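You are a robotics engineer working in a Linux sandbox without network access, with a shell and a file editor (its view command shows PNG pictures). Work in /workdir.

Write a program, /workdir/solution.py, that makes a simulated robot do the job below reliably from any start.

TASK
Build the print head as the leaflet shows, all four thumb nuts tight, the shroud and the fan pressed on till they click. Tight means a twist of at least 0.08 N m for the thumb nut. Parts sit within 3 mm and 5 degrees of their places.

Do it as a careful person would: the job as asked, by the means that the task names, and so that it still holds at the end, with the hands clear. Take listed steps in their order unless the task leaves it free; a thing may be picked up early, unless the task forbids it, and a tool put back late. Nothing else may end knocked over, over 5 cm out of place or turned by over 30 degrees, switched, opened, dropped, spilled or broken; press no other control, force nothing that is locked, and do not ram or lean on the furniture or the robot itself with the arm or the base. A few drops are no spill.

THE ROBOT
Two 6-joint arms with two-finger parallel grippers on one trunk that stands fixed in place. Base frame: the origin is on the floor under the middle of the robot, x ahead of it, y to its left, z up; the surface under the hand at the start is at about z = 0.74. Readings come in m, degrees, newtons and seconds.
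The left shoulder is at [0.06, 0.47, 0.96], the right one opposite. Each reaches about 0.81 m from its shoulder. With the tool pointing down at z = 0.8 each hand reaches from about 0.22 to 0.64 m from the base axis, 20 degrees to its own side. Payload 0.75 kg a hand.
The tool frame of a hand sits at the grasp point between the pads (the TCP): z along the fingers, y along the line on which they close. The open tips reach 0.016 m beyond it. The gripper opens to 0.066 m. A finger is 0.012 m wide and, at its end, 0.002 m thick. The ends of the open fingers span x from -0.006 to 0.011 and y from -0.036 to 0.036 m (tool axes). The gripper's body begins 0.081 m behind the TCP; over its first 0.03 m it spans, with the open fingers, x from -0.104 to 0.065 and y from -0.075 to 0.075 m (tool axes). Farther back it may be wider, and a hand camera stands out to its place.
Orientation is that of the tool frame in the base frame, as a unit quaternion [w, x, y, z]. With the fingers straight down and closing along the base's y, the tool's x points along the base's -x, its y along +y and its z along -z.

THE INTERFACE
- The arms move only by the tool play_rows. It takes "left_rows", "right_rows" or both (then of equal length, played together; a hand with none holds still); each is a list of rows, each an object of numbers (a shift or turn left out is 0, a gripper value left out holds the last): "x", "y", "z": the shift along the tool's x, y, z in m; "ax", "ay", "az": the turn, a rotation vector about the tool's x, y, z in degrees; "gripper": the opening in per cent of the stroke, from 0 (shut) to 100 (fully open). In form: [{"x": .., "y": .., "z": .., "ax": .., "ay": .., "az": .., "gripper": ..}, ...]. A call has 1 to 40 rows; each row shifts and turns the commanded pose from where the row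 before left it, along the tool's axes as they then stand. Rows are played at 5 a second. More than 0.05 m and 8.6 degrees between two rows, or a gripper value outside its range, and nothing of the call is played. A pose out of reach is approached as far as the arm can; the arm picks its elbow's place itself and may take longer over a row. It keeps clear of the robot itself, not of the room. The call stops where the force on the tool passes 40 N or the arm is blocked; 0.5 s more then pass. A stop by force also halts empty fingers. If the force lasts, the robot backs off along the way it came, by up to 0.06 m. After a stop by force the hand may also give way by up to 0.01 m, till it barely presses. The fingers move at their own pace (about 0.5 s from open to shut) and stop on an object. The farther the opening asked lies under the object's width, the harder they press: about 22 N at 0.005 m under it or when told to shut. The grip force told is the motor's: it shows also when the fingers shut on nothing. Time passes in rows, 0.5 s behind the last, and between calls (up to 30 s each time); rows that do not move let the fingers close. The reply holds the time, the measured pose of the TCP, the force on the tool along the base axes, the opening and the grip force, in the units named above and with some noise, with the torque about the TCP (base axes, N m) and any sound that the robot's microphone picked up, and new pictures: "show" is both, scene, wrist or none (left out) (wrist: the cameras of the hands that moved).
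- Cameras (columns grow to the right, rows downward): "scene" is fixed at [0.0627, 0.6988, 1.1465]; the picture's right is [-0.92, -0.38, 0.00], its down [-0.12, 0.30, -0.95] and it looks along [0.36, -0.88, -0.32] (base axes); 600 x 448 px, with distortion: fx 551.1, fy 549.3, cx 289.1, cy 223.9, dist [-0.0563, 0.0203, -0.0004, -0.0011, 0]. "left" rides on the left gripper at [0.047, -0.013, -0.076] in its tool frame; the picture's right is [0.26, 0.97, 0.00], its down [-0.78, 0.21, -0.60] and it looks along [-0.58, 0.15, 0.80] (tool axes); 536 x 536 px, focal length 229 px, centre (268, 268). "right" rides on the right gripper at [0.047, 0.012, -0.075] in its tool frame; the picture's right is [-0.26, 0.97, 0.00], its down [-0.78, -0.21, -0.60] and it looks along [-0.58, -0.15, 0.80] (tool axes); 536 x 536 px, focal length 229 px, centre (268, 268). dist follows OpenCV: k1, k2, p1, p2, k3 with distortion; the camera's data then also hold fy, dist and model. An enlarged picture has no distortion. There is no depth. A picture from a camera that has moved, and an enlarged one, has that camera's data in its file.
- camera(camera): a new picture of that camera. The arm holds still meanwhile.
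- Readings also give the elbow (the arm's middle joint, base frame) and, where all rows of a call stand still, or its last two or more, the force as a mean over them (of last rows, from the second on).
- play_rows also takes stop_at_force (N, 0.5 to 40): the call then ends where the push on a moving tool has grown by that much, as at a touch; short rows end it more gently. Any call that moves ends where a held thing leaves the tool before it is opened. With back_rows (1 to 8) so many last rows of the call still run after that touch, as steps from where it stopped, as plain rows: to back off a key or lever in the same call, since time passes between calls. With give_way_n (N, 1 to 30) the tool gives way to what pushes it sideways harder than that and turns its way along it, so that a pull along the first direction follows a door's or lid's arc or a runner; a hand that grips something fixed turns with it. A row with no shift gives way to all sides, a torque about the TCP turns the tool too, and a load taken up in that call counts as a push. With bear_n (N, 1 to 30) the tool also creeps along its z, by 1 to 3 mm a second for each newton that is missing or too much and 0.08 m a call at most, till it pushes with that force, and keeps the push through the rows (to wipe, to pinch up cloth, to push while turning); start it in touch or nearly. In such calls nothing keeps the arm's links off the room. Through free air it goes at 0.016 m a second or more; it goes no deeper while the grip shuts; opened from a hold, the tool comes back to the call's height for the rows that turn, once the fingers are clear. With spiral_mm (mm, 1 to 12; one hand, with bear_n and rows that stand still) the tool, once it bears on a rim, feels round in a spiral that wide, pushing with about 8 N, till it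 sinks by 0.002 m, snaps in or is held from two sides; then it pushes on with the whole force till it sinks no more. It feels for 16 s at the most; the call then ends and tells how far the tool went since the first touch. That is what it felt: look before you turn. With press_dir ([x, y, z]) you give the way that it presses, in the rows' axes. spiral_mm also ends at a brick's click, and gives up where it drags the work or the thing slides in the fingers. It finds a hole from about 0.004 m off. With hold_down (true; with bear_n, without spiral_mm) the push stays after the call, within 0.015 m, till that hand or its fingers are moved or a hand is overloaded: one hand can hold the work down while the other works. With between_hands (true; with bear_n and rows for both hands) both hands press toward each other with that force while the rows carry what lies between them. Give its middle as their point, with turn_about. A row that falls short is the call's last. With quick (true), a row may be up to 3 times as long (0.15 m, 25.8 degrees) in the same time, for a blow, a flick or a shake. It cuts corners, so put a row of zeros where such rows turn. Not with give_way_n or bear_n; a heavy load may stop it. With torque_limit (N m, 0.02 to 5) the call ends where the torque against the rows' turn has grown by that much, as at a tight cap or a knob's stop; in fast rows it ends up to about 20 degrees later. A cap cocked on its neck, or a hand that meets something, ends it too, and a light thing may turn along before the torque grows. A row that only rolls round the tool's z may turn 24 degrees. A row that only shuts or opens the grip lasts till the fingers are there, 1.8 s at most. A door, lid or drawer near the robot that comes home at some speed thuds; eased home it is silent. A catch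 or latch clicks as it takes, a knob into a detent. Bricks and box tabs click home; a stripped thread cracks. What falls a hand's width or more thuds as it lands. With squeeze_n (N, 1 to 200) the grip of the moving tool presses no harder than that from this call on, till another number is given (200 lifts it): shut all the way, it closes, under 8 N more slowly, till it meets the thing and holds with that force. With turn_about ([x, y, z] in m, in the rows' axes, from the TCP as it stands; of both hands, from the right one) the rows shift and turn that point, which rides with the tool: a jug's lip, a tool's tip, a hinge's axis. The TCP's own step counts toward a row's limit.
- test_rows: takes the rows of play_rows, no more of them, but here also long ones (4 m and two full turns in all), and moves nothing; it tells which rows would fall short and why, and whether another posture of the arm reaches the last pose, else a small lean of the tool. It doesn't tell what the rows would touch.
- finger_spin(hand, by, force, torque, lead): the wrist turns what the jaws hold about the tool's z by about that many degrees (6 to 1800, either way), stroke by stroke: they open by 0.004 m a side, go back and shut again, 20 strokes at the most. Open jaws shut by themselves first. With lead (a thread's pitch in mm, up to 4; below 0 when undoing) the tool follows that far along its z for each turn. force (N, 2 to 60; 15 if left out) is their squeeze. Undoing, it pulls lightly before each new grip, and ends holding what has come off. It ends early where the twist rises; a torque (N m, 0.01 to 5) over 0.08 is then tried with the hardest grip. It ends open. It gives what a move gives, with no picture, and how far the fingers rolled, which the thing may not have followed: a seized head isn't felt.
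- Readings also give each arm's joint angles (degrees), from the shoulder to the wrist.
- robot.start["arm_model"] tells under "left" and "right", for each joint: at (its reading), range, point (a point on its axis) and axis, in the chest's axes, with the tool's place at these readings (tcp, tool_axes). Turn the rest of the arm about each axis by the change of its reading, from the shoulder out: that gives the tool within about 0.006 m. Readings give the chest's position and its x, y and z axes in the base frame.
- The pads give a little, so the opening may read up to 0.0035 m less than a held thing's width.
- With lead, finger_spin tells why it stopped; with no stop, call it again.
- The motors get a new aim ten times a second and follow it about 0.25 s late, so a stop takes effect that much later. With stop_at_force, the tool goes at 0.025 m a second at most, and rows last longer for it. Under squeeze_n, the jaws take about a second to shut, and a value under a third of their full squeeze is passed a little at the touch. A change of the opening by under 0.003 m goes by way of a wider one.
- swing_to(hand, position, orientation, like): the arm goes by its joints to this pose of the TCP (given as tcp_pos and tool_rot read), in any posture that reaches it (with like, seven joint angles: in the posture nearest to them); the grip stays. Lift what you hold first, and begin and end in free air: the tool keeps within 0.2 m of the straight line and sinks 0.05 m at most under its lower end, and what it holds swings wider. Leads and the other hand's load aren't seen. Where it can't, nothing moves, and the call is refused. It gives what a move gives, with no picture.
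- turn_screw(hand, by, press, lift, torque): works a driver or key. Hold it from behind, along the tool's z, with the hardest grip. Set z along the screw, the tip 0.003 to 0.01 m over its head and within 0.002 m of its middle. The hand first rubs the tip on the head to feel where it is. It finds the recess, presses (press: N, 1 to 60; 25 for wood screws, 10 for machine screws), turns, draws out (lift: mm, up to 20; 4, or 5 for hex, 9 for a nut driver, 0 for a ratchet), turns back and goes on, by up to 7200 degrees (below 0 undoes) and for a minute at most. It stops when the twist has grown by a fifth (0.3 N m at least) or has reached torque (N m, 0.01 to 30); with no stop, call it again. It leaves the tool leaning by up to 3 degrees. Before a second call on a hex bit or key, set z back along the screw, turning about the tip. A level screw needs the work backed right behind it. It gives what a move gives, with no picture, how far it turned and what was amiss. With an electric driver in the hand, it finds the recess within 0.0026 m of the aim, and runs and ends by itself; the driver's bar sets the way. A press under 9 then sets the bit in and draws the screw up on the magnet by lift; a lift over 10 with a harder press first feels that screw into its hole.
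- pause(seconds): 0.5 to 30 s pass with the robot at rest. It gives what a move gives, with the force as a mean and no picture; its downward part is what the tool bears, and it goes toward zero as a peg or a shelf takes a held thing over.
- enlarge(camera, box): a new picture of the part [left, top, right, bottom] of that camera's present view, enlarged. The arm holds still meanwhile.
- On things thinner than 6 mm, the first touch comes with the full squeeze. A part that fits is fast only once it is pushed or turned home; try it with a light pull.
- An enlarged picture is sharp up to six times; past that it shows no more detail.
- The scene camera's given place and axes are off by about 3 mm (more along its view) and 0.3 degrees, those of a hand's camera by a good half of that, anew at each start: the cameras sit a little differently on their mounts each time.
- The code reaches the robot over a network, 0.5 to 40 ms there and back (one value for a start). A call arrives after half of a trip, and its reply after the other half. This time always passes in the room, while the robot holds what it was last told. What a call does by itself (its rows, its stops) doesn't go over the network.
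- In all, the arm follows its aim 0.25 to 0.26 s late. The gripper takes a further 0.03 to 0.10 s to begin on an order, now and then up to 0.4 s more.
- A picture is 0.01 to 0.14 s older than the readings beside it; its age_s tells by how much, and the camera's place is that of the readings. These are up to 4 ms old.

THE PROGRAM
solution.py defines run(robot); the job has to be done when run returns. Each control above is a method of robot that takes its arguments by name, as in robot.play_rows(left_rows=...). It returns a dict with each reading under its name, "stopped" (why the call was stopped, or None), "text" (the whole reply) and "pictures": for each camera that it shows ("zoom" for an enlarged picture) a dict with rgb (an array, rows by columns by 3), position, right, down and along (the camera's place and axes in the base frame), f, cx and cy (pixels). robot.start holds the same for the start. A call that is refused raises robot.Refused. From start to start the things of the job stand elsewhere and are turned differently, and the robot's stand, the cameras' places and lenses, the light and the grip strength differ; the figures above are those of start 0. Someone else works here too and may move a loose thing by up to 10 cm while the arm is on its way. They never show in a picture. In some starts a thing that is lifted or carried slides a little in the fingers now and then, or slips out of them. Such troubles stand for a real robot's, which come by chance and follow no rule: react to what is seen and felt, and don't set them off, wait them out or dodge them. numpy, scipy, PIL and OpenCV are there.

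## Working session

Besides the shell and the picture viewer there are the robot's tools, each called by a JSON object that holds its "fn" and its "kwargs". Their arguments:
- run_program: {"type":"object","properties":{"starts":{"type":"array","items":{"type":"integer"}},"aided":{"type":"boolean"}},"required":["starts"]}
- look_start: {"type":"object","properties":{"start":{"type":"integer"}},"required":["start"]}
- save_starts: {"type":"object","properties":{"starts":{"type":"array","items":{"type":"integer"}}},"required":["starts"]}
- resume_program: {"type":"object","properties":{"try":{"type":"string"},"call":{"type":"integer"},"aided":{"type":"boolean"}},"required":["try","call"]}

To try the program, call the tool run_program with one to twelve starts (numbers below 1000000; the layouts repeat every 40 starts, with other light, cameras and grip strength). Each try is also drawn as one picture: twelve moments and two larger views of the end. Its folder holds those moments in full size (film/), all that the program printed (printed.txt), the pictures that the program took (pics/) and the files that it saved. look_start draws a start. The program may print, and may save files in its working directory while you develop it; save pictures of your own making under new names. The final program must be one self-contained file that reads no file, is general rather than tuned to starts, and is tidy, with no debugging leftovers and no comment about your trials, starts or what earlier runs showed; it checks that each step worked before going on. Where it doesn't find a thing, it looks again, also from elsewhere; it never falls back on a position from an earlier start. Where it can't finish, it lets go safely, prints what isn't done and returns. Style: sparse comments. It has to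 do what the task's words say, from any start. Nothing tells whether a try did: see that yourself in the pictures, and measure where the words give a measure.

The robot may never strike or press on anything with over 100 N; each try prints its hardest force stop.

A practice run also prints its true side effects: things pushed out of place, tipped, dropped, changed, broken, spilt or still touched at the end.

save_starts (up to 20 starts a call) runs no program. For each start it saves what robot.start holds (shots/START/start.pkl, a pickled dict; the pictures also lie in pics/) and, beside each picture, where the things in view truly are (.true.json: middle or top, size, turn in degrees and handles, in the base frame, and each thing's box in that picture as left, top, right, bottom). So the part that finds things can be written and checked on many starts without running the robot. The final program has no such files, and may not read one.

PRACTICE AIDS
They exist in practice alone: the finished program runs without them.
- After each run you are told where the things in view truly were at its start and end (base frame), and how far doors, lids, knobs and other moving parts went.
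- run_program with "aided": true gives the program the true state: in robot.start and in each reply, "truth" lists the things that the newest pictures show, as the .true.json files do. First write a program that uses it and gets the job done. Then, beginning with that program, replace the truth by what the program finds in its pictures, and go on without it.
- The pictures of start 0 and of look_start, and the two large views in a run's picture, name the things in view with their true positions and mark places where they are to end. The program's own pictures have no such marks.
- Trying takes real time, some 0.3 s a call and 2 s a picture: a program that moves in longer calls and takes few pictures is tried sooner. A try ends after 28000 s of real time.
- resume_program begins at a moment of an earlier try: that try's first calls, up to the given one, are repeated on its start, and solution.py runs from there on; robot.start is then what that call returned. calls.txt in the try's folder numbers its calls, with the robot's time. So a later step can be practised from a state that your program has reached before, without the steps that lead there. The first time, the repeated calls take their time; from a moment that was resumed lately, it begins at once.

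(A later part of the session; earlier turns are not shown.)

```bash
cd /workdir && cat src/see.py src/arm.py
```

```text
def woodiness(rgb):
    r, g, b = np.moveaxis(rgb.astype(np.float32) + 1, -1, 0)
    return (r > 60) & (r < 252) & (g / r > 0.66) & (g / r < 0.97) & (b / g > 0.5) & (b / g < 0.88)


class View:
    """One picture, with the camera's pose T in the frame that bodies are given in."""

    def __init__(self, pic, T, wood=None):
        self.rgb, self.T, self.maps = pic['rgb'], T, {}
        self.f, self.c = pic['f'], np.array([pic['cx'], pic['cy']]) - 0.5
        self.size = np.array(self.rgb.shape[1::-1])
        small = self.rgb[::4, ::4]
        mask = woodiness(small)
        if wood is None:
            wood = np.median(small[mask], axis=0) if mask.sum() > 200 else np.array([170.0, 140, 100])
        level = np.median(small[mask][:, 1]) if mask.sum() > 500 else wood[1]
        self.wood = wood * level / wood[1]
        self.norm = cv2.GaussianBlur(self.rgb.astype(np.float32), (0, 0), 0.7) / self.wood.astype(np.float32)
        self.feature = cv2.transform(self.norm, np.float32([[0.25, 0.3, 0.15], [1.3, -1.3, 0], [0, 0.8, -0.8]]))

    def project(self, pts):
        c = (pts - self.T[:3, 3]) @ self.T[:3, :3]
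        return c[..., :2] / np.maximum(c[..., 2:], 1e-4) * self.f + self.c, c

    def ray(self, uv):
        uv = np.asarray(uv, float)
        return np.concatenate([(uv - self.c) / self.f, np.ones(uv.shape[:-1] + (1,))], -1) @ self.T[:3, :3].T

    def on_plane(self, uv, z):
        d = self.ray(uv)
        return self.T[:3, 3] + d * (z - self.T[2, 3]) / d[..., 2:]

    def sample(self, image, uv):
        uv = uv.astype(np.float32)
        return cv2.remap(image, uv[..., 0], uv[..., 1], cv2.INTER_LINEAR, borderMode=cv2.BORDER_REPLICATE)

    def open_to(self, pts, blockers, border=3):
        uv, c = self.project(pts)
        ok = (c[:, 2] > 0.02) & (uv > border).all(1) & (uv < self.size - 1 - border).all(1)
        for shape, T, margin in blockers:
            if ok.any():
                Ti = inv(T)
                ok[ok] = ~shape.hides(apply(Ti, self.T[:3, 3]), apply(Ti, pts[ok]), margin)
        return ok

    def edges(self, shape, T, blockers=(), limit=400):
        """The edge points of a shape that show in this picture, with their weights."""
        eye = apply(inv(T), self.T[:3, 3])
        look = eye - shape.pts
        f1, f2 = (look * shape.n1).sum(1) > 0, (look * shape.n2).sum(1) > 0
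        weight = shape.weight * np.where(f1 != f2, 1, shape.sharp * f1)
        idx = np.flatnonzero(weight > 0)
        idx = idx[self.open_to(apply(T, shape.pts[idx]), [(shape, T, -0.00012), *blockers])]
        if len(idx) > limit:
            idx = idx[np.linspace(0, len(idx) - 1, limit).astype(int)]
        return idx, weight[idx]

    def normals(self, shape, T, idx):
        pts = apply(T, shape.pts[idx])
        uv, c = self.project(pts)
        t = self.project(pts + shape.dirs[idx] @ T[:3, :3].T * 1e-4)[0] - uv
        t /= np.linalg.norm(t, axis=1)[:, None] + 1e-12
        return pts, uv, c, np.c_[-t[:, 1], t[:, 0]]

    def nearest_edge(self, uv, n, reach):
        """Offset along each normal to the likeliest edge, and its strength."""
        k = int(np.ceil(reach)) + 2
        d = np.arange(-k, k + 1)
        line = uv[:, None] + d[None, :, None] * n[:, None]
        side = (n[:, ::-1] * [1, -1])[:, None]
        a, b, c = (self.sample(self.feature, line + s * side) for s in (-1, 0, 1))
        mean = (a + b + c) / 3
        g = np.linalg.norm(mean[:, 2:] - mean[:, :-2], axis=2) / 2
        along = np.linalg.norm(c - a, axis=2)[:, 2:-2] / 2
        mid = g[:, 1:-1]
        peak = (mid >= g[:, :-2]) & (mid > g[:, 2:]) & (mid > along)
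        score = peak * mid / (mid + 0.06) * np.exp(-(d[2:-2] / reach) ** 2)
        j, i = score.argmax(1), np.arange(len(uv))
        lo, top, hi = g[i, j], g[i, j + 1], g[i, j + 2]
        shift = np.clip(0.5 * (lo - hi) / np.minimum(lo - 2 * top + hi, -1e-9), -0.5, 0.5)
        return d[2:-2][j] + shift, top * peak[i, j]

    def responses(self, blur):
        if blur in self.maps:
            return self.maps[blur]
        gx, gy = (cv2.Sobel(self.feature, cv2.CV_32F, *d, ksize=3) / 8 for d in ((1, 0), (0, 1)))
        xx, xy, yy = (gx * gx).sum(2), (gx * gy).sum(2), (gy * gy).sum(2)
        total = xx + yy
        strength = total / (total + 0.025 ** 2) / (total + 1e-9)
        maps = []
        for a in np.arange(8) * np.pi / 8:
            fit = np.maximum((xx - yy) * np.float32(np.cos(2 * a)) + 2 * xy * np.float32(np.sin(2 * a)), 0) * strength
            maps.append(cv2.GaussianBlur(fit, (0, 0), blur))
        self.maps[blur] = np.array(maps)
        return self.maps[blur]


def search(view, shape, poses, reach, blockers=(), blur=1.0):
    """Slide each pose over the picture by up to reach pixels; gives (score, pose index, pixel shift), best first."""
    maps = np.pad(view.responses(blur), ((0, 0), (reach, reach), (reach, reach)))
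    found = []
    for k, T in enumerate(poses):
        idx, w = view.edges(shape, T, blockers, 140)
        if len(idx) < 10:
            continue
        _, uv, _, n = view.normals(shape, T, idx)
        bins = np.round(np.arctan2(n[:, 1], n[:, 0]) * 8 / np.pi).astype(int) % 8
        total = np.zeros((2 * reach + 1,) * 2, np.float32)
        for (u, v), b, wi in zip(np.round(uv).astype(int), bins, w):
            total += np.float32(wi) * maps[b, v:v + 2 * reach + 1, u:u + 2 * reach + 1]
        _, best, _, at = cv2.minMaxLoc(total)
        found.append((best / w.sum(), k, np.array(at) - reach))
    return sorted(found, key=lambda f: -f[0])


class Body:
    """A shape at a pose, with the covariance of that pose (shift and turn about its origin)."""

    def __init__(self, shape, T, cov, blockers=()):
        self.shape, self.T, self.prior, self.blockers = shape, T.copy(), T.copy(), blockers
        self.root = np.linalg.cholesky(cov + 1e-12 * np.eye(6))
        self.score, self.count = 0.0, 0


def spread(sigma, T=np.eye(4)):
    B = np.kron(np.eye(2), T[:3, :3]) * sigma
    return B @ B.T


def edge_terms(view, shape, T, idx, weight, reach):
    """Residuals (px), their weights, and their slopes for a shift and a turn of the shape about its origin."""
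    pts, uv, c, n = view.normals(shape, T, idx)
    offset, strength = view.nearest_edge(uv, n, reach)
    g = np.c_[n, -(n * c[:, :2]).sum(1) / c[:, 2]] * view.f / c[:, 2:] @ view.T[:3, :3].T
    w = weight * strength ** 2 / (strength ** 2 + 0.02 ** 2)
    return offset, w, np.c_[g, np.cross(pts - T[:3, 3], g)]


def refine(view, body, reaches=(5, 4, 3, 2, 2)):
    """Fit a body to the picture's edges; body.score is the share of them that is found."""
    for step, reach in enumerate(reaches):
        if step in (0, 2):
            idx, weight = view.edges(body.shape, body.T, body.blockers)
        body.count = len(idx)
        if len(idx) < 8:
            body.score = 0.0
            return body
        r, w, slopes = edge_terms(view, body.shape, body.T, idx, weight, reach)
        J, pull = slopes @ body.root, np.linalg.solve(body.root, gap(body.prior, body.T))
        x = np.zeros(6)
        for scale in (reach, reach / 2, reach / 3):
            robust = w / (1 + ((r - J @ x) / scale) ** 2) ** 2
            x = np.linalg.solve(J.T @ (J * robust[:, None]) + np.eye(6), J.T @ (robust * r) + pull)
        d = body.root @ x
        body.T = frame(body.T[:3, 3] + d[:3], rot(d[3:]) @ body.T[:3, :3])
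        r = r - J @ x
    body.score = float((w * np.exp(-(r / (1 + view.f / 900)) ** 2)).sum() / weight.sum())
    body.info, body.pull = slopes.T @ (slopes * robust[:, None]), slopes.T @ (robust * r)
    body.surprise = float((np.linalg.solve(body.root, gap(body.T, body.prior)) ** 2).sum())
    return body


def locate(view, shape, T, cov, blockers=(), turns=(0,)):
    """The best fit of a shape near the pose T."""
    centre = apply(T, shape.centre)
    uv, c = view.project(centre)
    sway = np.sqrt(np.linalg.eigvalsh(cov[:3, :3])[-1]) * view.f / max(c[2], 0.05)
    starts = [T]
    if sway > 1.2 or len(turns) > 1:
        poses = [T @ frame(R=rot([0, 0, a])) for a in turns]
        found = search(view, shape, poses, int(np.clip(3 * sway + 2, 4, 60)), blockers, 1 + view.f / 900)
        for _, k, shift in found[:3]:
            starts.append(frame(view.ray(uv + shift) * c[2] + view.T[:3, 3] - centre) @ poses[k])
    fits = []
    for start in starts:
        body = Body(shape, T, cov, blockers)
        body.T = start
        fits.append(refine(view, body))
    return max(fits, key=lambda b: b.score and b.score - 0.003 * b.surprise)


TABLE = 0.74
STROKE = 0.066
DOWN = np.diag([-1.0, 1, -1])
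UP = np.array([0, 0, 1.0])


def shifted(T, d):
    return frame(d) @ T


def turned(yaw):
    return frame(R=rot([0, 0, yaw]))


def heading(T):
    return np.arctan2(T[1, 0], T[0, 0])


def hand_parts(T, width):
    return [(SHAPES['finger+'], T @ frame([0, width / 2, 0])), (SHAPES['finger-'], T @ frame([0, -width / 2, 0]))]


class Filter:
    """A Kalman filter over the errors of both arms and the places of the parts."""

    def __init__(self):
        self.x, self.P = np.zeros(0), np.zeros((0, 0))

    def add(self, mean, sigma):
        n = len(self.x)
        self.x = np.r_[self.x, mean]
        self.P = np.pad(self.P, (0, len(mean)))
        self.P[n:, n:] = np.diag(np.square(sigma))
        return slice(n, len(self.x))

    def reset(self, at, mean, sigma):
        self.x[at], self.P[at], self.P[:, at] = mean, 0, 0
        self.loosen(at, sigma)

    def loosen(self, at, sigma):
        self.P[at, at] += np.diag(np.square(sigma))

    def fade(self, at, keep, sigma):
        self.x[at] *= keep
        self.P[at] *= keep
        self.P[:, at] *= keep
        self.loosen(at, sigma * np.sqrt(1 - keep ** 2))

    def update(self, H, info, pull):
        PH = self.P @ H.T
        K = PH @ np.linalg.inv(np.eye(len(H)) + info @ H @ PH)
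        self.x += K @ pull
        self.P -= K @ info @ PH.T
        self.P = (self.P + self.P.T) / 2


class Arm:
    """One arm: where its hand truly is, and moves that make up for the joints' friction."""

    SLACK = np.radians([0.12, 1.08, 0.28, 0.2, 0.22, 0.15])
    SAG = np.radians([0, -1.3, -0.6, 0, 0.1, 0])
    LOCAL = np.r_[[0.0009] * 3, [0.004] * 3]

    def __init__(self, robot, side, filt):
        self.robot, self.side, self.filt = robot, side, filt
        self.chain = Chain(robot.start, side)
        self.sign = 1 if side == 'left' else -1
        self.shoulder = self.chain.points[1]
        self.reply, self.q = {k: v for k, v in robot.start.items() if k.startswith(side)}, self.chain.read(robot.start, side)
        self.slack, self.q_seen = np.zeros(6), self.q
        self.q_mid = self.chain.ik(frame([0.42, 0.18 * self.sign, TABLE + 0.06], rot([0, 0, -0.7 * self.sign]) @ DOWN), self.q)
        self.mid, self.J_mid = self.chain.jacobian(self.q_mid)
        self.offsets = filt.add(np.zeros(6), np.radians([0.7, 0.7, 1.2, 2.5, 2.5, 3]))
        self.shift = filt.add(np.zeros(3), [0.004] * 3)
        self.mounting = filt.add(np.zeros(6), [0.0008] * 3 + [0.003] * 3)
        self.local = filt.add(np.zeros(6), self.LOCAL)
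        pic = robot.start['pictures'][side]
        axes = Rotation.from_matrix(np.array([pic['right'], pic['down'], pic['along']]).T).as_matrix()
        self.eye = inv(read_pose(robot.start, side)) @ frame(pic['position'], axes)
        self.lens = pic['f'], np.array([pic['cx'], pic['cy']]), np.array(pic['rgb'].shape[1::-1])
        self.wood, self.held, self.parked = None, None, False

    @property
    def width(self):
        return self.reply[self.side + '_grip_width']

    @property
    def force(self):
        return np.array(self.reply.get(self.side + '_mean force', self.reply[self.side + '_force']))

    def model(self):
        x = self.filt.x
        dq, local, mount = x[self.offsets], x[self.local], x[self.mounting]
        shift = x[self.shift] + local[:3] + self.mid[:3, 3] - self.chain.fk(self.q_mid + dq)[:3, 3]
        return dq, shift, rot(local[3:]), frame(mount[:3], rot(mount[3:]))

    def pose(self, q=None):
        dq, shift, R, mount = self.model()
        T = self.chain.fk((self.q if q is None else q) + dq)
        return frame(T[:3, 3] + shift, R @ T[:3, :3]) @ mount

    def slopes(self, point):
        """How the hand's true pose, taken at a point, changes with the filter's state."""
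        T, J = self.chain.jacobian(self.q + self.filt.x[self.offsets])
        H = np.zeros((6, len(self.filt.x)))
        H[:, self.offsets] = J
        H[:3, self.offsets] -= self.J_mid[:3]
        H[:3, self.shift] = np.eye(3)
        H[:, self.mounting] = np.kron(np.eye(2), T[:3, :3])
        H[:, self.local] = np.eye(6)
        H[:3] += np.cross(H[3:].T, point - T[:3, 3]).T
        return H

    def solve(self, goal, margin=0.0):
        """Joint readings that bring the hand to a true pose, or None."""
        dq, shift, R, mount = self.model()
        T = goal @ inv(mount)
        q = self.chain.closed_ik(frame(T[:3, 3] - shift, R.T @ T[:3, :3]), margin)
        if q is None:
            return None
        q = q - dq
        q[5] = (q[5] + np.pi) % (2 * np.pi) - np.pi
        room = np.minimum(q - self.chain.limits[:, 0], self.chain.limits[:, 1] - q)
        return q if room.min() > 0.03 + 10 * margin else None

    def take(self, reply, sent=None):
        q = self.chain.read(reply, self.side)
        moved = q - self.q
        slack = self.slack + (0 if sent is None else sent) - moved
        slid = np.abs(moved) > np.radians(0.5)
        way = moved if sent is None else slack
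        slack = np.where(slid, np.sign(way) * np.minimum(np.abs(way), self.SLACK), slack)
        self.slack = np.clip(slack, -self.SLACK - 0.006, self.SLACK + 0.006)
        self.reply, self.q = reply, q
        return reply

    def play(self, rows, **kw):
        return self.robot.play_rows(**{self.side + '_rows': rows}, **kw)

    def follow(self, path, grip=None, **kw):
        """Go through joint readings, one to a row; each joint is led by its dead band."""
        slack, last = self.slack.copy(), self.q
        aims = [self.q + self.SAG + slack]
        for q in path:
            going = np.abs(q - last) > np.radians(0.03)
            slack = np.where(going, np.sign(q - last) * self.SLACK, slack)
            last = np.where(going, q, last)
            aims.append(last + self.SAG + slack)
        rows, ends = [], []
        for a, b in zip(aims, aims[1:]):
            e = gap(self.chain.fk(b), self.chain.fk(a))
            n = int(max(np.linalg.norm(e[:3]) / 0.046, np.linalg.norm(e[3:]) / 0.145)) + 1
            for i in range(n):
                p, q = a + (b - a) * i / n, a + (b - a) * (i + 1) / n
                D = inv(self.chain.fk(p)) @ self.chain.fk(q)
                rows.append(dict(zip(('x', 'y', 'z', 'ax', 'ay', 'az'), np.r_[D[:3, 3], np.degrees(rotvec(D[:3, :3]))].tolist())))
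                ends.append(q)
        if grip is not None:
            rows[0]['gripper'] = float(np.clip(grip / STROKE * 100, 0, 100))
        aim = aims[0]
        for i in range(0, len(rows), 40):
            reply = self.play(rows[i:i + 40], **kw)
            end = ends[min(i + 40, len(rows)) - 1]
            self.take(reply, None if reply['stopped'] else end - aim)
            aim = end
            if reply['stopped']:
                print('  STOP', self.side, reply['stopped'])  #DBG
                break
        self.parked = False
        return not reply['stopped']

    def line(self, goal, step=0.015, start=None):
        """Joint readings along a straight line to a true pose."""
        start = self.pose() if start is None else start
        e = gap(goal, start)
        n = int(max(np.linalg.norm(e[:3]) / step, np.linalg.norm(e[3:]) / 0.12)) + 1
        path = [self.solve(frame(start[:3, 3] + e[:3] * t, rot(e[3:] * t) @ start[:3, :3])) for t in np.arange(1, n + 1) / n]
        return [q for q in path if q is not None]

    def move(self, goal, step=0.015, **kw):
        path = self.line(goal, step)
        return bool(path) and self.follow(path, **kw)

    def miss(self, goal, point):
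        now = self.pose()
        return np.r_[apply(goal, point) - apply(now, point), gap(goal, now)[3:]]

    def nudge(self, goal, point, **kw):
        """One small correction; the point's place counts for more than the hand's lean."""
        T, J = self.chain.jacobian(self.q)
        J[:3] += np.cross(J[3:].T, T[:3, :3] @ point).T
        w = np.r_[1 / 2e-4, 1 / 2e-4, 1 / 4e-4, 1 / 0.008, 1 / 0.008, 1 / 0.003]
        A = np.vstack([J * w[:, None], np.diag([250, 150, 100, 100, 100, 60])])
        dq = np.linalg.lstsq(A, np.r_[self.miss(goal, point) * w, np.zeros(6)], rcond=None)[0]
        return self.follow([self.q + dq], **kw)

    def settle(self, goal, point, across=0.0007, height=0.001, lean=0.02, tries=6):
        for _ in range(tries):
            e = self.miss(goal, point)
            print('    settle', (e * [1e3, 1e3, 1e3, 57.3, 57.3, 57.3]).round(2))  #DBG
            if np.hypot(*e[:2]) < across and abs(e[2]) < height and np.abs(e[3:]).max() < lean:
                return True
            if np.abs(e[:3]).max() > 0.003 or np.abs(e[3:]).max() > lean:
                self.move(goal)
            else:
                self.nudge(goal, point)
        return False

    def jaws(self, width, rows=1, **kw):
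        return self.take(self.play([{'gripper': float(np.clip(width / STROKE * 100, 0, 100))}] * rows, **kw), np.zeros(6))

    def picture(self, box=None):
        if box is None:
            pic = self.robot.camera(camera=self.side)['pictures'][self.side]
        else:
            pic = self.robot.enlarge(camera=self.side, box=[int(v) for v in box])['pictures']['zoom']
        e = gap(self.chain.fk(self.q), self.chain.fk(self.q_seen))
        keep = np.exp(-np.linalg.norm(e[:3]) / 0.15 - np.linalg.norm(e[3:]) / 2 - 0.01)
        self.filt.fade(self.local, keep, self.LOCAL)
        self.q_seen = self.q
        view = View(pic, self.pose() @ self.eye, self.wood)
        if self.wood is None and box is None:
            self.wood = view.wood
        return view

    def box_around(self, points, least=80):
        """A square of the hand's picture that holds points given in the hand's frame."""
        c = apply(inv(self.eye), points)
        f, centre, size = self.lens
        uv = c[:, :2] / c[:, 2:] * f + centre
        half = min(max(least / 2, np.ptp(uv, axis=0).max() / 2 + 10), size.min() / 2)
        mid = np.clip((uv.min(0) + uv.max(0)) / 2, half, size - half)
        return np.r_[mid - half, mid + half]

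    def blockers(self, T=None, margin=0.001):
        T = self.pose() if T is None else T
        out = [(shape, F, margin) for shape, F in hand_parts(T, self.width)]
        if self.held:
            out.append((self.held.shape, T @ self.held.grip, 0.0015))
        return out

    def fit_fingers(self, views):
        """Find how the camera truly sits to the fingers, from pictures of the open hand."""
        tips = Shape.joined([(shape, T) for shape, T in hand_parts(np.eye(4), STROKE)])
        tips.weight = tips.weight * (tips.pts[:, 2] > -0.025)
        fits = []
        for view in views:
            T, view.T = view.T, self.eye
            tries = []
            for z in (-0.004, 0, 0.004):
                for x, y in ((0, 0), (0.002, 0), (-0.002, 0), (0, 0.002), (0, -0.002)):
                    body = Body(tips, np.eye(4), spread([0.003] * 3 + [0.001] * 3))
                    body.T = frame([x - z / 2, y, z])
                    tries.append(refine(view, body))
            fits.append(max(tries, key=lambda b: b.score))
            view.T = T
        best = max(b.score for b in fits)
        error = np.median([gap(b.T, np.eye(4)) for b in fits if b.score > best - 0.1], axis=0)
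        print('fingers', self.side, [round(b.score, 2) for b in fits], (np.array([b.T[:3, 3] for b in fits]) * 1000).round(1).tolist())  #DBG
        self.eye = inv(frame(error[:3], rot(error[3:]))) @ self.eye
```

```bash
cd /workdir && cat src/plan.py src/bench.py src/handle.py src/debug.py
```

```text
PAD = np.array([0.0035, 0, 0.012])
TIPS = np.array([(x, 0, 0.016) for x in (-0.0013, 0.0085)])
PASS = {'plate': 0.4, 'mount': 0.45, 'hotend': 0.35, 'shroud': 0.45, 'fan': 0.45, 'wheel': 0.5, 'nut': 0.5, 'round': 0.45, 'hex': 0.45}
ROUND = ('round', 'wheel', 'nut')
ANY = range(0, 360, 15)
# Where the fingers may close on each kind: place (mm), headings (degrees), width and height of the tips (mm).
GRIPS = {
    'round': [((0, 0), ANY, 12, 2)],
    'hex': [((0, 0), range(0, 360, 60), 12, 2)],
    'wheel': [((0, 0), ANY, 24, 2.5)],
    'nut': [((0, 0), ANY, 19.4, 2.5)],
    'mount': [((0, 4), (90, 270), 29.4, 6)],
    'hotend': [((0, 2), (90, 270), 22, 12)],
    'shroud': [((0, 0), range(0, 360, 90), 46, 19)],
    'fan': [((0, 0), range(0, 360, 90), 40, 3)],
    'plate': [(at, ANY, 5, 10) for at in POSTS],
}
TURNS = {'round': ANY, 'hex': ANY, 'wheel': ANY, 'nut': ANY, 'mount': [0], 'hotend': [0], 'shroud': [0, 180], 'fan': range(0, 360, 90)}
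STEEPEST = {'round': 20, 'hex': 20, 'wheel': 20, 'nut': 0, 'mount': 10, 'hotend': 10, 'shroud': 10, 'fan': 10, 'plate': 45}


class Grasp:
    """A pose of the hand in a part's frame."""

    def __init__(self, kind, at, yaw, width, height, tilt):
        R = rot([0, 0, np.radians(yaw)]) @ rot([0, -np.radians(tilt), 0]) @ DOWN
        pad = R @ (PAD - [0.002 * (kind == 'nut' and not tilt), 0, 0])
        self.T = frame([at[0] / 1000 - pad[0], at[1] / 1000 - pad[1], height / 1000 - (TIPS @ R[2]).min()], R)
        self.width, self.tilt = width / 1000, tilt
        self.opening = min(self.width + 0.02, STROKE)
        self.cost = (tilt / 15) ** 2 + 0.3 * (tilt != 0)


def grasps(kind, steepest):
    tilts = [t for t in (0, 10, -10, 20, -20, 30, -30, 38, 45) if abs(t) <= steepest]
    return [Grasp(kind, at, yaw, width, height, tilt) for at, yaws, width, height in GRIPS[kind] for yaw in yaws for tilt in tilts]


def strain(arm, T):
    """A quick measure of how awkward a pose is for an arm."""
    out = T[:3, 3] - T[:3, 2] * arm.chain.hand - arm.shoulder
    spare = arm.chain.stretch - np.linalg.norm(out)
    roll = np.arctan2(np.cross(out, -T[:3, 0])[2], -out[:2] @ T[:2, 0])
    return np.inf if spare < 0.012 else 0.03 / spare + 0.12 * roll ** 2


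def workable(bench, arm, T, width, part, cache):
    """The added cost of a pose once reach and neighbours are checked; infinite where it won't do."""
    key = (arm.side, round(width, 4), *np.round(T[:3] + 1e-7, 4).ravel())
    if key not in cache:
        cache[key] = np.inf
        if all(arm.solve(shifted(T, UP * z), 0.006) is not None for z in (0, 0.045)):
            room = bench.room(T, width, part)
            if room > 0.002:
                cache[key] = 0.012 / room - 1
    return cache[key]


def plan_move(bench, part, source, seats, steepest, cache, limit=np.inf):
    """The best (cost, arm, grasp, seat) that takes a part from source to one of the (cost, seat) pairs."""
    options = []
    for arm in bench.arms:
        for grasp in grasps(part.kind, steepest):
            first = grasp.cost + strain(arm, source @ grasp.T) + 0.15 * arm.parked
            if first < limit:
                options += [(first + strain(arm, seat @ grasp.T) + cost(seat @ grasp.T), arm, grasp, seat) for cost, seat in seats]
    best = None
    for cost, arm, grasp, seat in sorted(options, key=lambda o: o[0]):
        if cost >= limit:
            break
        cost += workable(bench, arm, source @ grasp.T, grasp.opening, part, cache)
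        if cost < limit:
            cost += workable(bench, arm, seat @ grasp.T, grasp.width + 0.008, part, cache)
        if cost < limit and min(clearance(shape, F, part.shape, np.eye(4)) for shape, F in
                                hand_parts(grasp.T, grasp.opening) + [(SHAPES['palm'], grasp.T)]) > 0.002:
            limit, best = cost, (cost, arm, grasp, seat)
    return best


class Part:
    """A loose part; it rests on the table unless a hand holds it at the pose grip."""

    def __init__(self, kind, filt, T, sigma):
        self.kind, self.shape, self.filt = kind, SHAPES[kind], filt
        self.at = filt.add([T[0, 3], T[1, 3], heading(T)], sigma)
        self.grip, self.seen = None, 0.0

    @property
    def T(self):
        x, y, yaw = self.filt.x[self.at]
        return frame([x, y, TABLE], rot([0, 0, yaw]))

    def put(self, T, sigma):
        self.filt.reset(self.at, [T[0, 3], T[1, 3], heading(T)], sigma)


class Bench:
    """Both arms and what is known of the parts on the table."""

    def __init__(self, robot):
        self.filt = Filter()
        self.arms = [Arm(robot, side, self.filt) for side in ('left', 'right')]
        self.parts, self.plate = [], None

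    def lying(self, but=None):
        return [p for p in self.parts if p.grip is None and p is not but]

    def sight(self, arm, view, part):
        """Match one part in a picture and learn from it where the part and the hand are."""
        view.T, T = arm.pose() @ arm.eye, part.T
        uv, c = view.project(apply(T, part.shape.centre))
        size = part.shape.radius * view.f / max(c[2], 0.01)
        if c[2] < 0.02 or size < 4 or (uv < -size).any() or (uv > view.size + size).any():
            return None
        H = -arm.slopes(T[:3, 3])
        H[[0, 1, 5], part.at] = np.eye(3)
        ray = (T[:3, 3] - view.T[:3, 3]) / np.linalg.norm(T[:3, 3] - view.T[:3, 3])
        pixel, span = c[2] / view.f, part.shape.radius
        edge = 0.00008 + 0.25 * pixel
        noise = np.diag([edge ** 2] * 3 + [(edge / span) ** 2] * 3)
        noise[:3, :3] += np.outer(ray, ray) * (edge * c[2] / span) ** 2
        others = [(p.shape, p.T, 0.001) for p in self.lying(part) if np.linalg.norm(p.T[:2, 3] - T[:2, 3]) < 0.15]
        cov = H @ self.filt.P @ H.T
        body = locate(view, part.shape, T, cov + noise / 4, arm.blockers() + others)
        good = body.count >= 16 and body.score > PASS[part.kind] and body.surprise < 30
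        dbg.fit(view, part, body, good, T)  #DBG
        if good:
            damp = np.linalg.inv(np.eye(6) + body.info @ noise)
            self.filt.update(H, damp @ body.info, damp @ (body.info @ gap(body.T, T) + body.pull))
        return good if body.count >= 16 else None

    def look(self, arm, box=None):
        """Take a picture; tells for each part whether it was found (None: out of sight)."""
        view = arm.picture(box)
        found = {part: self.sight(arm, view, part) for part in sorted(self.lying(), key=lambda p: -p.shape.radius)}
        view.T = arm.pose() @ arm.eye
        dbg.view(view, arm)  #DBG
        return view, found

    def fit_grip(self, arm, view, sigma):
        part, T = arm.held, view.T
        view.T = arm.eye
        lever = np.eye(6)
        lever[:3, 3:] = np.cross(np.eye(3), part.grip[:3, 3] - PAD).T
        cov = lever @ spread(sigma) @ lever.T
        body = locate(view, part.shape, part.grip, cov, [(s, F, 0.0006) for s, F in hand_parts(np.eye(4), arm.width)])
        dbg.grip(view, part, body, arm)  #DBG
        view.T = T
        if body.score > PASS[part.kind]:
            part.grip = body.T
        return body.score > PASS[part.kind]

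    def room(self, T, width, part=None, within=0.012):
        """The least distance between a hand at this pose and anything on the bench."""
        pieces = hand_parts(T, width) + [(SHAPES['palm'], T)]
        least = min(within, apply(T, SHAPES['palm'].corners)[:, 2].min() - TABLE - 0.005)
        for other in self.lying(part):
            place = other.T
            for shape, F in pieces:
                least = min(least, clearance(shape, F, other.shape, place, within))
        return least

    def rise(self, arm, T, margin):
        """How far a hand at this pose must rise to pass over what lies there."""
        pieces = hand_parts(T, arm.width) + [(SHAPES['palm'], T)] + ([(arm.held.shape, T @ arm.held.grip)] if arm.held else [])
        pts = np.vstack([apply(F, shape.pts[::3]) for shape, F in pieces])
        need = TABLE - pts[:, 2].min()
        for other in self.lying():
            near = np.linalg.norm(pts[:, :2] - apply(other.T, other.shape.centre)[:2], axis=1) < other.shape.radius + 0.02
            if near.any():
                need = max(need, TABLE + other.shape.corners[:, 2].max() - pts[near, 2].min())
        return need + margin

    def travel(self, arm, goal, grip=None, **kw):
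        """Go to a pose, over whatever lies between."""
        for other in self.arms:
            if other is not arm and not other.parked:
                self.park(other)
        return self.swing(arm, goal, grip, **kw)

    def swing(self, arm, goal, grip=None, **kw):
        end = arm.solve(goal)
        if end is None:
            return False
        start, margin = arm.pose(), 0.014 if arm.held else 0.025
        n = int(max(np.linalg.norm(gap(goal, start)[:3]) / 0.04, np.abs(end - arm.q).max() / 0.13)) + 1
        joints = np.linspace(arm.q, end, n + 1)
        poses = [arm.pose(q) for q in joints]
        level = np.linspace(start[2, 3], goal[2, 3], n + 1)
        need = np.array([T[2, 3] + self.rise(arm, T, margin) for T in poses])
        need = np.max([need, np.r_[need[1:], 0], np.r_[0, need[:-1]]], axis=0)
        if n < 2:
            need[:] = 0
        path = [arm.chain.ik(shifted(arm.chain.fk(q), UP * (z - T[2, 3])), q) for q, T, z in zip(joints, poses, np.maximum(level, need))]
        if need[0] < start[2, 3]:
            path = path[1:]
        if need[-1] > goal[2, 3]:
            path.append(end)
        return arm.follow(path, grip, **kw)

    def park(self, arm):
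        self.swing(arm, frame([0.33, 0.4 * arm.sign, TABLE + 0.2], rot([0, 0, -0.25 * arm.sign]) @ DOWN))
        arm.parked = True


def pick(bench, arm, part, grasp):
    """Take a part up; False if it isn't where it was seen or the fingers come away empty."""
    def goal(height=0.0):
        return shifted(part.T @ grasp.T, UP * height)

    bench.filt.loosen(part.at, [0.001, 0.001, 0.02 * (part.kind not in ROUND)])
    bench.travel(arm, goal(0.045), grasp.opening)
    if not bench.look(arm)[1][part]:
        return False
    arm.move(goal(0.014))
    bench.look(arm)
    arm.move(goal())
    arm.settle(goal(), PAD, across=0.0013, height=0.0012, lean=0.035, tries=3)
    arm.jaws(0)
    dbg.true(part.kind, part.T[:3, 3])  #DBG
    print('    closed', arm.width, arm.miss(goal(), PAD) * MM)  #DBG
    if not grasp.width - 0.0045 < arm.width < grasp.width + 0.002:
        arm.jaws(grasp.opening)
        arm.move(goal(0.03))
        return False
    part.grip = inv(arm.pose()) @ part.T
    part.grip = frame([0, -apply(part.grip, apply(grasp.T, PAD))[1], 0]) @ part.grip
    arm.held = part
    arm.move(shifted(arm.pose(), UP * 0.012))
    return True


def inspect(bench, arm, sigma):
    """A close look at the part in the hand and at what lies behind it."""
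    part = arm.held
    view = arm.picture(arm.box_around(apply(part.grip, part.shape.corners), 110))
    good = bench.fit_grip(arm, view, sigma)
    if part is not bench.plate:
        bench.sight(arm, view, bench.plate)
    dbg.view(view, arm)  #DBG
    return good


def release(bench, arm, width):
    part, T = arm.held, arm.pose() @ arm.held.grip
    arm.jaws(min(width + 0.008, STROKE))
    part.grip, arm.held = None, None
    part.put(T, [0.0015, 0.0015, 0.03 * (part.kind not in ROUND)])


def set_down(bench, arm, seat, width):
    part = arm.held

    def goal(height=0.0):
        return shifted(seat, UP * height) @ inv(part.grip)

    bench.travel(arm, goal(0.015))
    inspect(bench, arm, [0.0015, 0.0005, 0.001, 0.03, 0.05, 0.03])
    arm.move(goal(-0.0005))
    print('    down', arm.miss(goal(), PAD) * MM, arm.force)  #DBG
    release(bench, arm, width)
    arm.move(shifted(arm.pose(), UP * 0.04))
    bench.look(arm)
    dbg.true(part.kind, part.T[:3, 3])  #DBG


def insert(bench, arm, seat, lead, depth=None):
    """Lower the held part to its seat on the plate, which it first meets lead above that."""
    part, plate = arm.held, bench.plate

    def goal(height=0.0):
        return shifted(plate.T @ seat, UP * height) @ inv(part.grip)

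    bench.travel(arm, goal(lead + 0.014))
    bench.look(arm)
    inspect(bench, arm, [0.0015, 0.0003, 0.0007, 0.01, 0.04, 0.02])
    for attempt in range(3):
        arm.move(goal(lead + 0.003))
        bench.look(arm)
        arm.settle(goal(lead + 0.003), part.grip[:3, 3], height=0.002)
        dbg.true(part.kind, (arm.pose() @ part.grip)[:3, 3])  #DBG
        dbg.true('plate', plate.T[:3, 3])  #DBG
        first = max(lead - 0.007, 0)
        arm.move(goal(first), 0.003)
        e = arm.miss(goal(first), part.grip[:3, 3])
        print('    in', e * MM, arm.force)  #DBG
        if e[2] > -0.003:
            break
    if first > 0:
        arm.move(goal(), 0.007)
        print('    home', arm.miss(goal(), part.grip[:3, 3]) * MM, arm.force)  #DBG
    bench.filt.loosen(plate.at, [0.001, 0.001, 0.015])


import pickle, time, base64
np.set_printoptions(precision=2, suppress=True, linewidth=200)
NAMES = {'carriage plate': 'plate', 'round spacer': 'round', 'hex spacer': 'hex', 'carriage wheel': 'wheel', 'thumb nut': 'nut',
         'hot end mount': 'mount', 'hot end': 'hotend', 'fan shroud': 'shroud', 'hot end fan': 'fan'}
MM = np.r_[[1000] * 3, [57.3] * 3]


_log = open('log.txt', 'w', buffering=1)
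_print = print


def print(*a, **k):
    _print(*a, **k, file=_log)


class Spy:
    def __init__(self, robot):
        self.robot, self.start, self.Refused, self.calls, self.last = robot, robot.start, robot.Refused, 0, robot.start
        self.truth = robot.start.get('truth', [])

    def __getattr__(self, name):
        def call(**kw):
            r = getattr(self.robot, name)(**kw)
            self.calls += 1
            self.last = r
            dbg.clock = r.get('clock', dbg.clock)
            if r.get('truth'):
                self.truth = r['truth']
            if r.get('sound') or 'sound' in r.get('text', '').lower():
                print('  SOUND', [l for l in r['text'].split('\n') if 'sound' in l.lower()])
            return r
        return call


class Debug:
    def __init__(self):
        self.n, self.fits, self.clock, self.notes, self.robot = 0, [], 0, [], None

    def fit(self, view, part, body, good, T):
        idx, _ = view.edges(body.shape, body.T, body.blockers, 600)
        if len(idx):
            self.fits.append((view.project(apply(body.T, body.shape.pts[idx]))[0], good))
        if body.count >= 16:
            self.notes.append('%s%s %.2f/%d s%.0f %s' % ('' if good else '!', part.kind, body.score, body.count, getattr(body, 'surprise', 0),
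                                                      (gap(body.T, T)[:3] * 1000).round(1).tolist()))

    def grip(self, view, part, body, arm):
        idx, _ = view.edges(body.shape, body.T, body.blockers, 600)
        self.fits.append((view.project(apply(body.T, body.shape.pts[idx]))[0], 2))
        print('    grip %.2f/%d s%.0f' % (body.score, body.count, getattr(body, 'surprise', 0)), body.T[:3, 3] * 1000, 'moved', gap(body.T, part.grip) * MM, 'w', arm.width)

    def view(self, view, arm):
        self.n += 1
        im = view.rgb[..., ::-1].copy()
        cv2.imwrite('r%03d.png' % self.n, im)
        pickle.dump(dict(f=view.f, c=view.c, T=view.T, eye=arm.eye, width=arm.width, side=arm.side, wood=view.wood, fits=self.fits,
                         held=arm.held and (arm.held.kind, arm.held.grip), truth=self.robot.truth, q=arm.q), open('r%03d.pkl' % self.n, 'wb'))
        print('   pic %d (call %d, %.0f s)' % (self.n, self.robot.calls, self.clock), '; '.join(self.notes[:5]), '+%d/%d' % (sum(n[0] != '!' for n in self.notes[5:]), len(self.notes[5:])))
        self.fits, self.notes = [], []

    def true(self, kind, near):
        ts = [t for t in self.robot.truth if NAMES.get(t['name']) == kind]
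        if ts:
            t = min(ts, key=lambda t: np.linalg.norm(np.array(t['centre'][:2]) - near[:2]))
            print('    TRUE', kind, t['centre'], 'yaw', t.get('yaw'), 'tilt', t.get('tilt'), t.get('foot_top_z'), 'mine', (near * 1000).round(1))

    def save(self, bench, tag):
        robots = [a.robot for a in bench.arms]
        for a in bench.arms:
            a.robot = None
        try:
            open('state_%03d_%s.pkl' % (self.robot.calls, tag), 'wb').write(dumps(bench))
        finally:
            for a, r in zip(bench.arms, robots):
                a.robot = r


def dumps(obj):
    import io
    class P(pickle.Pickler):
        def persistent_id(self, o):
            if isinstance(o, type) and globals().get(o.__name__) is o and o.__module__ == Debug.__module__:
                return ('class', o.__name__)
            for k, s in SHAPES.items():
                if o is s:
                    return ('shape', k)
            if isinstance(o, dict) and 'pictures' in o and 'arm_model' not in o and o['pictures']:
                o['pictures'] = {}
    f = io.BytesIO()
    P(f).dump(obj)
    return f.getvalue()


def loads(data):
    import io
    class U(pickle.Unpickler):
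        def persistent_load(self, p):
            return globals()[p[1]] if p[0] == 'class' else SHAPES[p[1]]
    return U(io.BytesIO(data)).load()


dbg = Debug()
```

```bash
cd /workdir && cat src/t1.py src/t2.py src/t3.py tools/build.py tools/fake.py tools/dev.py tools/ov.py tools/par.py
```

```text
def seed(bench, robot):
    seen = set()
    for t in robot.truth:
        kind = NAMES.get(t['name'])
        if kind:
            p = Part(kind, bench.filt, frame([*t['centre'][:2], TABLE], rot([0, 0, np.radians(t['yaw'])])), [0.002, 0.002, 0.03 * (kind not in ROUND)])
            bench.parts.append(p)
    bench.parts.append(Part('fan', bench.filt, frame([0.341, -0.149, TABLE], rot([0, 0, np.radians(-18)])), [0.003, 0.003, 0.05]))
    bench.plate = [p for p in bench.parts if p.kind == 'plate'][0]
    bench.pieces = [(SHAPES['plate'], np.eye(4))]


def calibrate(bench):
    for arm in bench.arms:
        views = []
        for x, y, z, yaw, tilt in ((0.33, 0.14, 0.2, -0.6, -0.2), (0.38, 0.06, 0.12, -0.2, -0.1), (0.36, 0.1, 0.14, -1.7, 0)):
            bench.travel(arm, frame([x, y * arm.sign, TABLE + z], rot([0, 0, yaw * arm.sign]) @ rot([0, -tilt, 0]) @ DOWN))
            bench.look(arm)
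            views.append(arm.picture(arm.box_around(np.array([[0, 0.04, 0.016], [0, -0.04, 0.016], [0.02, 0.05, -0.02], [0.02, -0.05, -0.02]]))))
        before = arm.eye
        arm.fit_fingers(views)
        print(arm.side, bench.filt.x[arm.offsets] * 57.3, bench.filt.x[arm.shift] * 1000, gap(arm.eye, before) * MM)


def facing(bench, T):
    """A cost for having the plate behind the fingers as the camera sees it."""
    to = bench.plate.T[:2, 3] - T[:2, 3]
    return 0.6 * (1 - T[:2, 0] @ to / 0.05)


def fit_part(bench, kind, seat, lead):
    cache = {}
    seats = [(lambda T: facing(bench, T), bench.plate.T @ seat @ turned(np.radians(a))) for a in TURNS[kind]]
    t0 = time.time()
    plans = [(plan_move(bench, p, p.T, seats, STEEPEST[kind], cache), p) for p in bench.lying() if p.kind == kind]
    plans = [(pl, p) for pl, p in plans if pl]
    if not plans:
        print('NO PLAN', kind)
        return None
    (cost, arm, grasp, place), part = min(plans, key=lambda o: o[0][0])
    print('==', kind, part.T[:2, 3], arm.side, 'cost %.1f' % cost, 'tilt', grasp.tilt, 'plan %.1f s' % (time.time() - t0))
    local = inv(bench.plate.T) @ place
    if not pick(bench, arm, part, grasp):
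        print('PICK FAILED')
        return None
    insert(bench, arm, local, lead)
    return arm, part, grasp, local


def finish(bench, arm, part, grasp, local):
    release(bench, arm, grasp.width)
    bench.parts.remove(part)
    bench.pieces.append((part.shape, local))
    bench.plate.shape = Shape.joined(bench.pieces)
    arm.move(shifted(arm.pose(), UP * 0.04))
    bench.look(arm)
    dbg.true(part.kind, (bench.plate.T @ local)[:3, 3])
    dbg.true('plate', bench.plate.T[:3, 3])
    dbg.save(bench, part.kind)


def run(robot):
    robot = dbg.robot = Spy(robot)
    bench = Bench(robot)
    seed(bench, robot)
    calibrate(bench)
    dbg.save(bench, 'cal')
    plate = bench.plate
    seat = frame([0.43, -0.10, TABLE], rot([0, 0, np.radians(-86)]))
    cost, arm, grasp, place = plan_move(bench, plate, plate.T, [(lambda T: 0, seat)], 45, {})
    print('== plate', arm.side, grasp.tilt, grasp.T[:3, 3])
    if pick(bench, arm, plate, grasp):
        set_down(bench, arm, seat, grasp.width)
    dbg.save(bench, 'plate')
    for kind, i, z in (('round', 0, 3), ('round', 1, 3), ('hex', 2, 3), ('hex', 3, 3), ('wheel', 0, 12)):
        got = fit_part(bench, kind, frame(np.r_[POSTS[i], z] / 1000), POST_TOP - z / 1000)
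        if got:
            finish(bench, *got)


def run(robot):
    robot = dbg.robot = Spy(robot)
    bench = Bench(robot)
    rng = np.random.default_rng(0)
    log = []
    for arm in bench.arms:
        cmd = {'T': arm.chain.fk(arm.q), 'q': arm.q.copy()}
        def play(rows, arm=arm, cmd=cmd, **kw):
            qs = []
            for r in rows:
                v = np.array([r.get(k, 0) for k in ('x', 'y', 'z', 'ax', 'ay', 'az')])
                cmd['T'] = cmd['T'] @ frame(v[:3], rot(np.radians(v[3:])))
                cmd['q'] = arm.chain.ik(cmd['T'], cmd['q'])
                qs.append(cmd['q'])
            r2 = robot.play_rows(**{arm.side + '_rows': rows + [{}] * min(2, 40 - len(rows))}, **kw)
            log.append((arm.side, tag[0], np.array(qs), arm.chain.read(r2, arm.side), {k[len(arm.side) + 1:]: v for k, v in r2.items() if k.startswith(arm.side)}))
            return r2
        arm.play = play
    tag = ['park']
    for arm, sites in ((bench.arms[1], 6), (bench.arms[0], 2)):
        for r, az, tilt, roll in [(0.55, 0.85, 0, 0), (0.42, 0.5, 0, 1), (0.585, 0.9, 0, -1.5), (0.62, 0.8, 20, 0), (0.5, 1.1, 0, 2.5), (0.7, 0.8, 38, 0)][:sites]:
            az *= -arm.sign
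            T = frame([0.06 + r * np.cos(az), 0.47 * arm.sign + r * np.sin(az), TABLE + 0.075], rot([0, 0, az + roll]) @ rot([0, -np.radians(tilt), 0]) @ DOWN)
            tag[0] = 'travel'
            bench.travel(arm, shifted(T, UP * 0.045))
            for name, d, step in (('d31', (0, 0, 14), 15), ('d14', (0, 0, 0), 15), ('u12', (0, 0, 12), 15), ('d11', (0, 0, 1), 15), ('x2', (2, 0, 0), 15), ('y2', (0, 2, -1), 15),
                                  ('back', (0, 0, -2), 15), ('slow', (0, 0, -12), 3), ('u40', (0, 0, 28), 15)):
                tag[0] = name
                goal = shifted(T, np.array(d) / 1000)
                arm.move(goal, step / 1000)
                print(arm.side, r, name, arm.miss(goal, PAD) * MM)
    pickle.dump(log, open('log.pkl', 'wb'))


def run(robot):
    robot = dbg.robot = Spy(robot)
    bench = Bench(robot)
    arm = bench.arms[1]
    bench.travel(arm, frame([0.46, -0.16, TABLE + 0.08], rot([0, 0, 0.66]) @ DOWN))
    log = []
    def go(tag, rows):
        r = arm.take(arm.play(rows, show='wrist'))
        log.append((tag, {k: v for k, v in r.items() if k.startswith('right')}, r['pictures']['right']))
    go('pre', [{'az': 3}, {}, {}])
    for i in range(12):
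        go('az', [{'az': 0.1}, {}])
    go('pre', [{'y': 0.004}, {}])
    for i in range(14):
        go('y', [{'y': 0.00025}, {}])
    print(robot.last['text'])
    pickle.dump(log, open('log.pkl', 'wb'))
"""build.py main [state.pkl] | build.py final"""
import sys,re,base64,zlib,os
main=sys.argv[1]
mods=[m for m in ['kin','shape','models','see','arm','plan','find','bench','handle'] if os.path.exists(f'/workdir/src/{m}.py')]
src=''.join(open(f'/workdir/src/{m}.py').read().rstrip('\n')+'\n' for m in mods)
if main=='final':
    src+=open('/workdir/src/job.py').read()
    src='\n'.join(l for l in src.split('\n') if not l.endswith('#DBG'))
else:
    src+=open('/workdir/src/debug.py').read()
    src+='\nSTATE = %r\n'%(base64.b64encode(zlib.compress(open(sys.argv[2],'rb').read())) if len(sys.argv)>2 else None)
    src+=open(f'/workdir/src/{main}.py').read()
compile(src,'solution.py','exec')
open('/workdir/solution.py','w').write(src)
print(len(src.split('\n')),'lines')
# kinematic stand-in to catch plain bugs: no pictures of use
import sys,os,pickle,json,numpy as np
os.makedirs('/tmp/fk',exist_ok=True); os.chdir('/tmp/fk')
g={'__name__':'sol'}; exec(compile(open('/workdir/solution.py').read(),'/workdir/solution.py','exec'),g)
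s=int(sys.argv[1]); st=pickle.load(open(f'/workdir/shots/{s}/start.pkl','rb'))
th={}
for c in ['scene','left','right']:
    for t in json.load(open(f'/workdir/shots/{s}/pics/000_{c}.true.json'))['things']: th[tuple(t['centre'])]=t
st['truth']=list(th.values())
from scipy.spatial.transform import Rotation
class R:
    start=st
    class Refused(Exception): pass
    def __init__(s):
        s.c={h:g['Chain'](st,h) for h in('left','right')}; s.q={h:s.c[h].read(st,h) for h in s.c}; s.w={h:.066 for h in s.c}; s.t=0
    def rep(s):
        r={'stopped':None,'text':'','pictures':{},'clock':s.t}
        for h in s.c:
            T,p,_=s.c[h].links(s.q[h]); x,y,z,w=Rotation.from_matrix(T[:3,:3]).as_quat()
            r.update({h+'_tcp_pos':T[:3,3],h+'_tool_rot':[w,x,y,z],h+'_elbow':p[2],h+'_joint angles':np.insert(np.degrees(s.q[h]),2,0),h+'_grip_width':s.w[h],h+'_force':[0,0,0]})
        return r
    def play_rows(s,**kw):
        for h in s.c:
            for row in kw.get(h+'_rows',[]):
                v=np.array([row.get(k,0) for k in('x','y','z','ax','ay','az')]); assert np.linalg.norm(v[:3])<=.05 and np.linalg.norm(v[3:])<=8.6,v
                s.q[h]=s.c[h].ik(s.c[h].fk(s.q[h])@g['frame'](v[:3],g['rot'](np.radians(v[3:]))),s.q[h]); s.t+=.2
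                if 'gripper' in row: s.w[h]=row['gripper']*.00066 or s.w[h]-.021
        s.t+=.5
        return s.rep()
    def camera(s,camera): r=s.rep(); r['pictures']={camera:st['pictures'][camera]}; return r
    def enlarge(s,camera,box): r=s.rep(); r['pictures']={'zoom':st['pictures'][camera]}; return r
g['Arm'].SLACK*=0; g['Arm'].SAG*=0
old=g['Bench'].sight
def sight(self,arm,view,part):
    x,P=self.filt.x.copy(),self.filt.P.copy(); old(self,arm,view,part); self.filt.x,self.filt.P=x,P; return True
g['Bench'].sight=sight
g['run'](R())
import sys,pickle,json,os
sys.path.insert(0,'/workdir/tools')
from mont import mont
for _m in ('kin','shape','models','see','arm'): exec(open(f'/workdir/src/{_m}.py').read())
np.set_printoptions(precision=2,suppress=True,linewidth=200)
def camT(c): 
    return frame(c['position'],Rotation.from_matrix(np.array([c['right'],c['down'],c['along']]).T).as_matrix())
def load(dirn,d):
    p=dict(d['pic']); p['rgb']=cv2.imread(dirn+'/'+d['file'])[...,::-1].copy(); return p
def draw(view,bodies,scale=1,gamma=1,im=None):
    if im is None:
        im=cv2.resize((255*(view.rgb[...,::-1]/255.)**gamma).astype(np.uint8),None,fx=scale,fy=scale,interpolation=cv2.INTER_CUBIC)
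    for b in bodies:
        idx,w=view.edges(b.shape,b.T,b.blockers,2000)
        if not len(idx): continue
        _,uv,_,n=view.normals(b.shape,b.T,idx)
        for (u,v) in (uv+.5)*scale-.5: cv2.circle(im,(int(u*16),int(v*16)),14,(255,0,255),-1,cv2.LINE_AA,4)
    return im
NAMES={'carriage plate':'plate','round spacer':'round','hex spacer':'hex','carriage wheel':'wheel','thumb nut':'nut','hot end mount':'mount','hot end':'hotend','fan shroud':'shroud','hot end fan':'fan'}
def truth(s):
    th={}
    for c in ['scene','left','right']:
        for t in json.load(open(f'/workdir/shots/{s}/pics/000_{c}.true.json'))['things']:
            th[tuple(t['centre'])]=(NAMES[t['name']],frame([*t['centre'][:2],.74],rot([0,0,np.radians(t['yaw'])])))
    return list(th.values())
CAM={'left':frame([.0469,-.0127,-.076],Rotation.from_matrix(np.array([[.2552,.9669,-.0003],[-.7756,.2046,-.5971],[-.5773,.1526,.8021]]).T).as_matrix()),
     'right':frame([.0474,.0126,-.0752],Rotation.from_matrix(np.array([[-.257,.9664,-.0001],[-.7753,-.2062,-.5969],[-.577,-.1533,.8023]]).T).as_matrix())}
def fingers(S,tool,w,m=.001):
    return [(S['finger+'],tool@frame([0,w/2,0]),m),(S['finger-'],tool@frame([0,-w/2,0]),m)]
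"""ov.py run cols width n n n ... : overlays"""
import sys; sys.path.insert(0,'/workdir/tools')
import cv2,pickle,numpy as np,glob
from mont import mont
def ov(d,n,w,g=.7,plain=False):
    im=cv2.imread(f'{d}/r{n:03d}.png'); m=pickle.load(open(f'{d}/r{n:03d}.pkl','rb'))
    s=w/im.shape[1]; im=cv2.resize((255*(im/255.)**g).astype(np.uint8),None,fx=s,fy=s,interpolation=cv2.INTER_CUBIC)
    for uv,good in ([] if plain else m['fits']):
        for u,v in (uv+.5)*s-.5: cv2.circle(im,(int(u*16),int(v*16)),12,[(0,0,255),(0,255,0),(255,0,255)][int(good)],-1,cv2.LINE_AA,4)
    cv2.putText(im,str(n),(3,16),0,.6,(0,255,255),2)
    return im
if __name__=='__main__':
    d=glob.glob(f'/workdir/runs/{sys.argv[1]}*')[0]; w=int(sys.argv[3])
    mont([ov(d,int(n.rstrip('p')),w,plain=n.endswith('p')) for n in sys.argv[4:]],'/workdir/view/ov.png',int(sys.argv[2]),w)
import sys; sys.path.insert(0,'/workdir/tools')
from dev import *
import glob
def rview(d,n):
    m=pickle.load(open(f'{d}/r{n:03d}.pkl','rb'))
    v=View(dict(rgb=cv2.imread(f'{d}/r{n:03d}.png')[...,::-1].copy(),f=m['f'],cx=m['c'][0]+.5,cy=m['c'][1]+.5),m['T'],m['wood'])
    return v,m
def fitpar(make,p0,items,free,sig=(.003,.003,.003,.03,.03,.03),rounds=4,reach=(4,3,2,2)):
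    """items: [view,T,blockers]"""
    p=dict(p0)
    for rd in range(rounds):
        s=make(**p).done(); A=np.eye(len(free))*1.0; b=np.zeros(len(free)); sc=[]
        alts=[]
        for k in free:
            for d in (.01,-.01):
                t=make(**{**p,k:p[k]+d}).done()
                if len(t.pts)==len(s.pts) and np.abs(t.pts-s.pts).max()<1e-4: alts.append((t.pts-s.pts)/d); break
            else:
                from scipy.spatial import cKDTree
                i=cKDTree(np.c_[t.pts,t.dirs**2*.001]).query(np.c_[s.pts,s.dirs**2*.001])[1]; dd=(t.pts[i]-s.pts)/d; dd[np.linalg.norm(dd,axis=1)>.003]=0; alts.append(dd)
        for it in items:
            v,T,bl=it[:3]; sg=it[3] if len(it)>3 else sig
            body=refine(v,Body(s,T,spread(sg,T),bl),reach); it[1]=body.T; sc.append(body.score)
            if body.score<.35: continue
            idx,w=v.edges(s,body.T,bl); r,w,J=edge_terms(v,s,body.T,idx,w,2+v.f/900)
            w=w/(1+r**2)**2
            Jp=np.array([(J[:,:3]*(a[idx]@body.T[:3,:3].T)).sum(1) for a in alts]).T
            Ixx=J.T@(J*w[:,None])+np.linalg.inv(spread(sg,T)); Ixp=J.T@(Jp*w[:,None])
            A+=Jp.T@(Jp*w[:,None])-Ixp.T@np.linalg.solve(Ixx,Ixp); b+=Jp.T@(w*r)-Ixp.T@np.linalg.solve(Ixx,J.T@(w*r))
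        d=np.linalg.solve(A,b)
        for k,x in zip(free,d): p[k]+=np.clip(x,-1,1)
        print('score %.3f'%np.mean(sc),{k:round(float(p[k]),2) for k in free},'sd',np.sqrt(np.diag(np.linalg.inv(A))))
    return p
```

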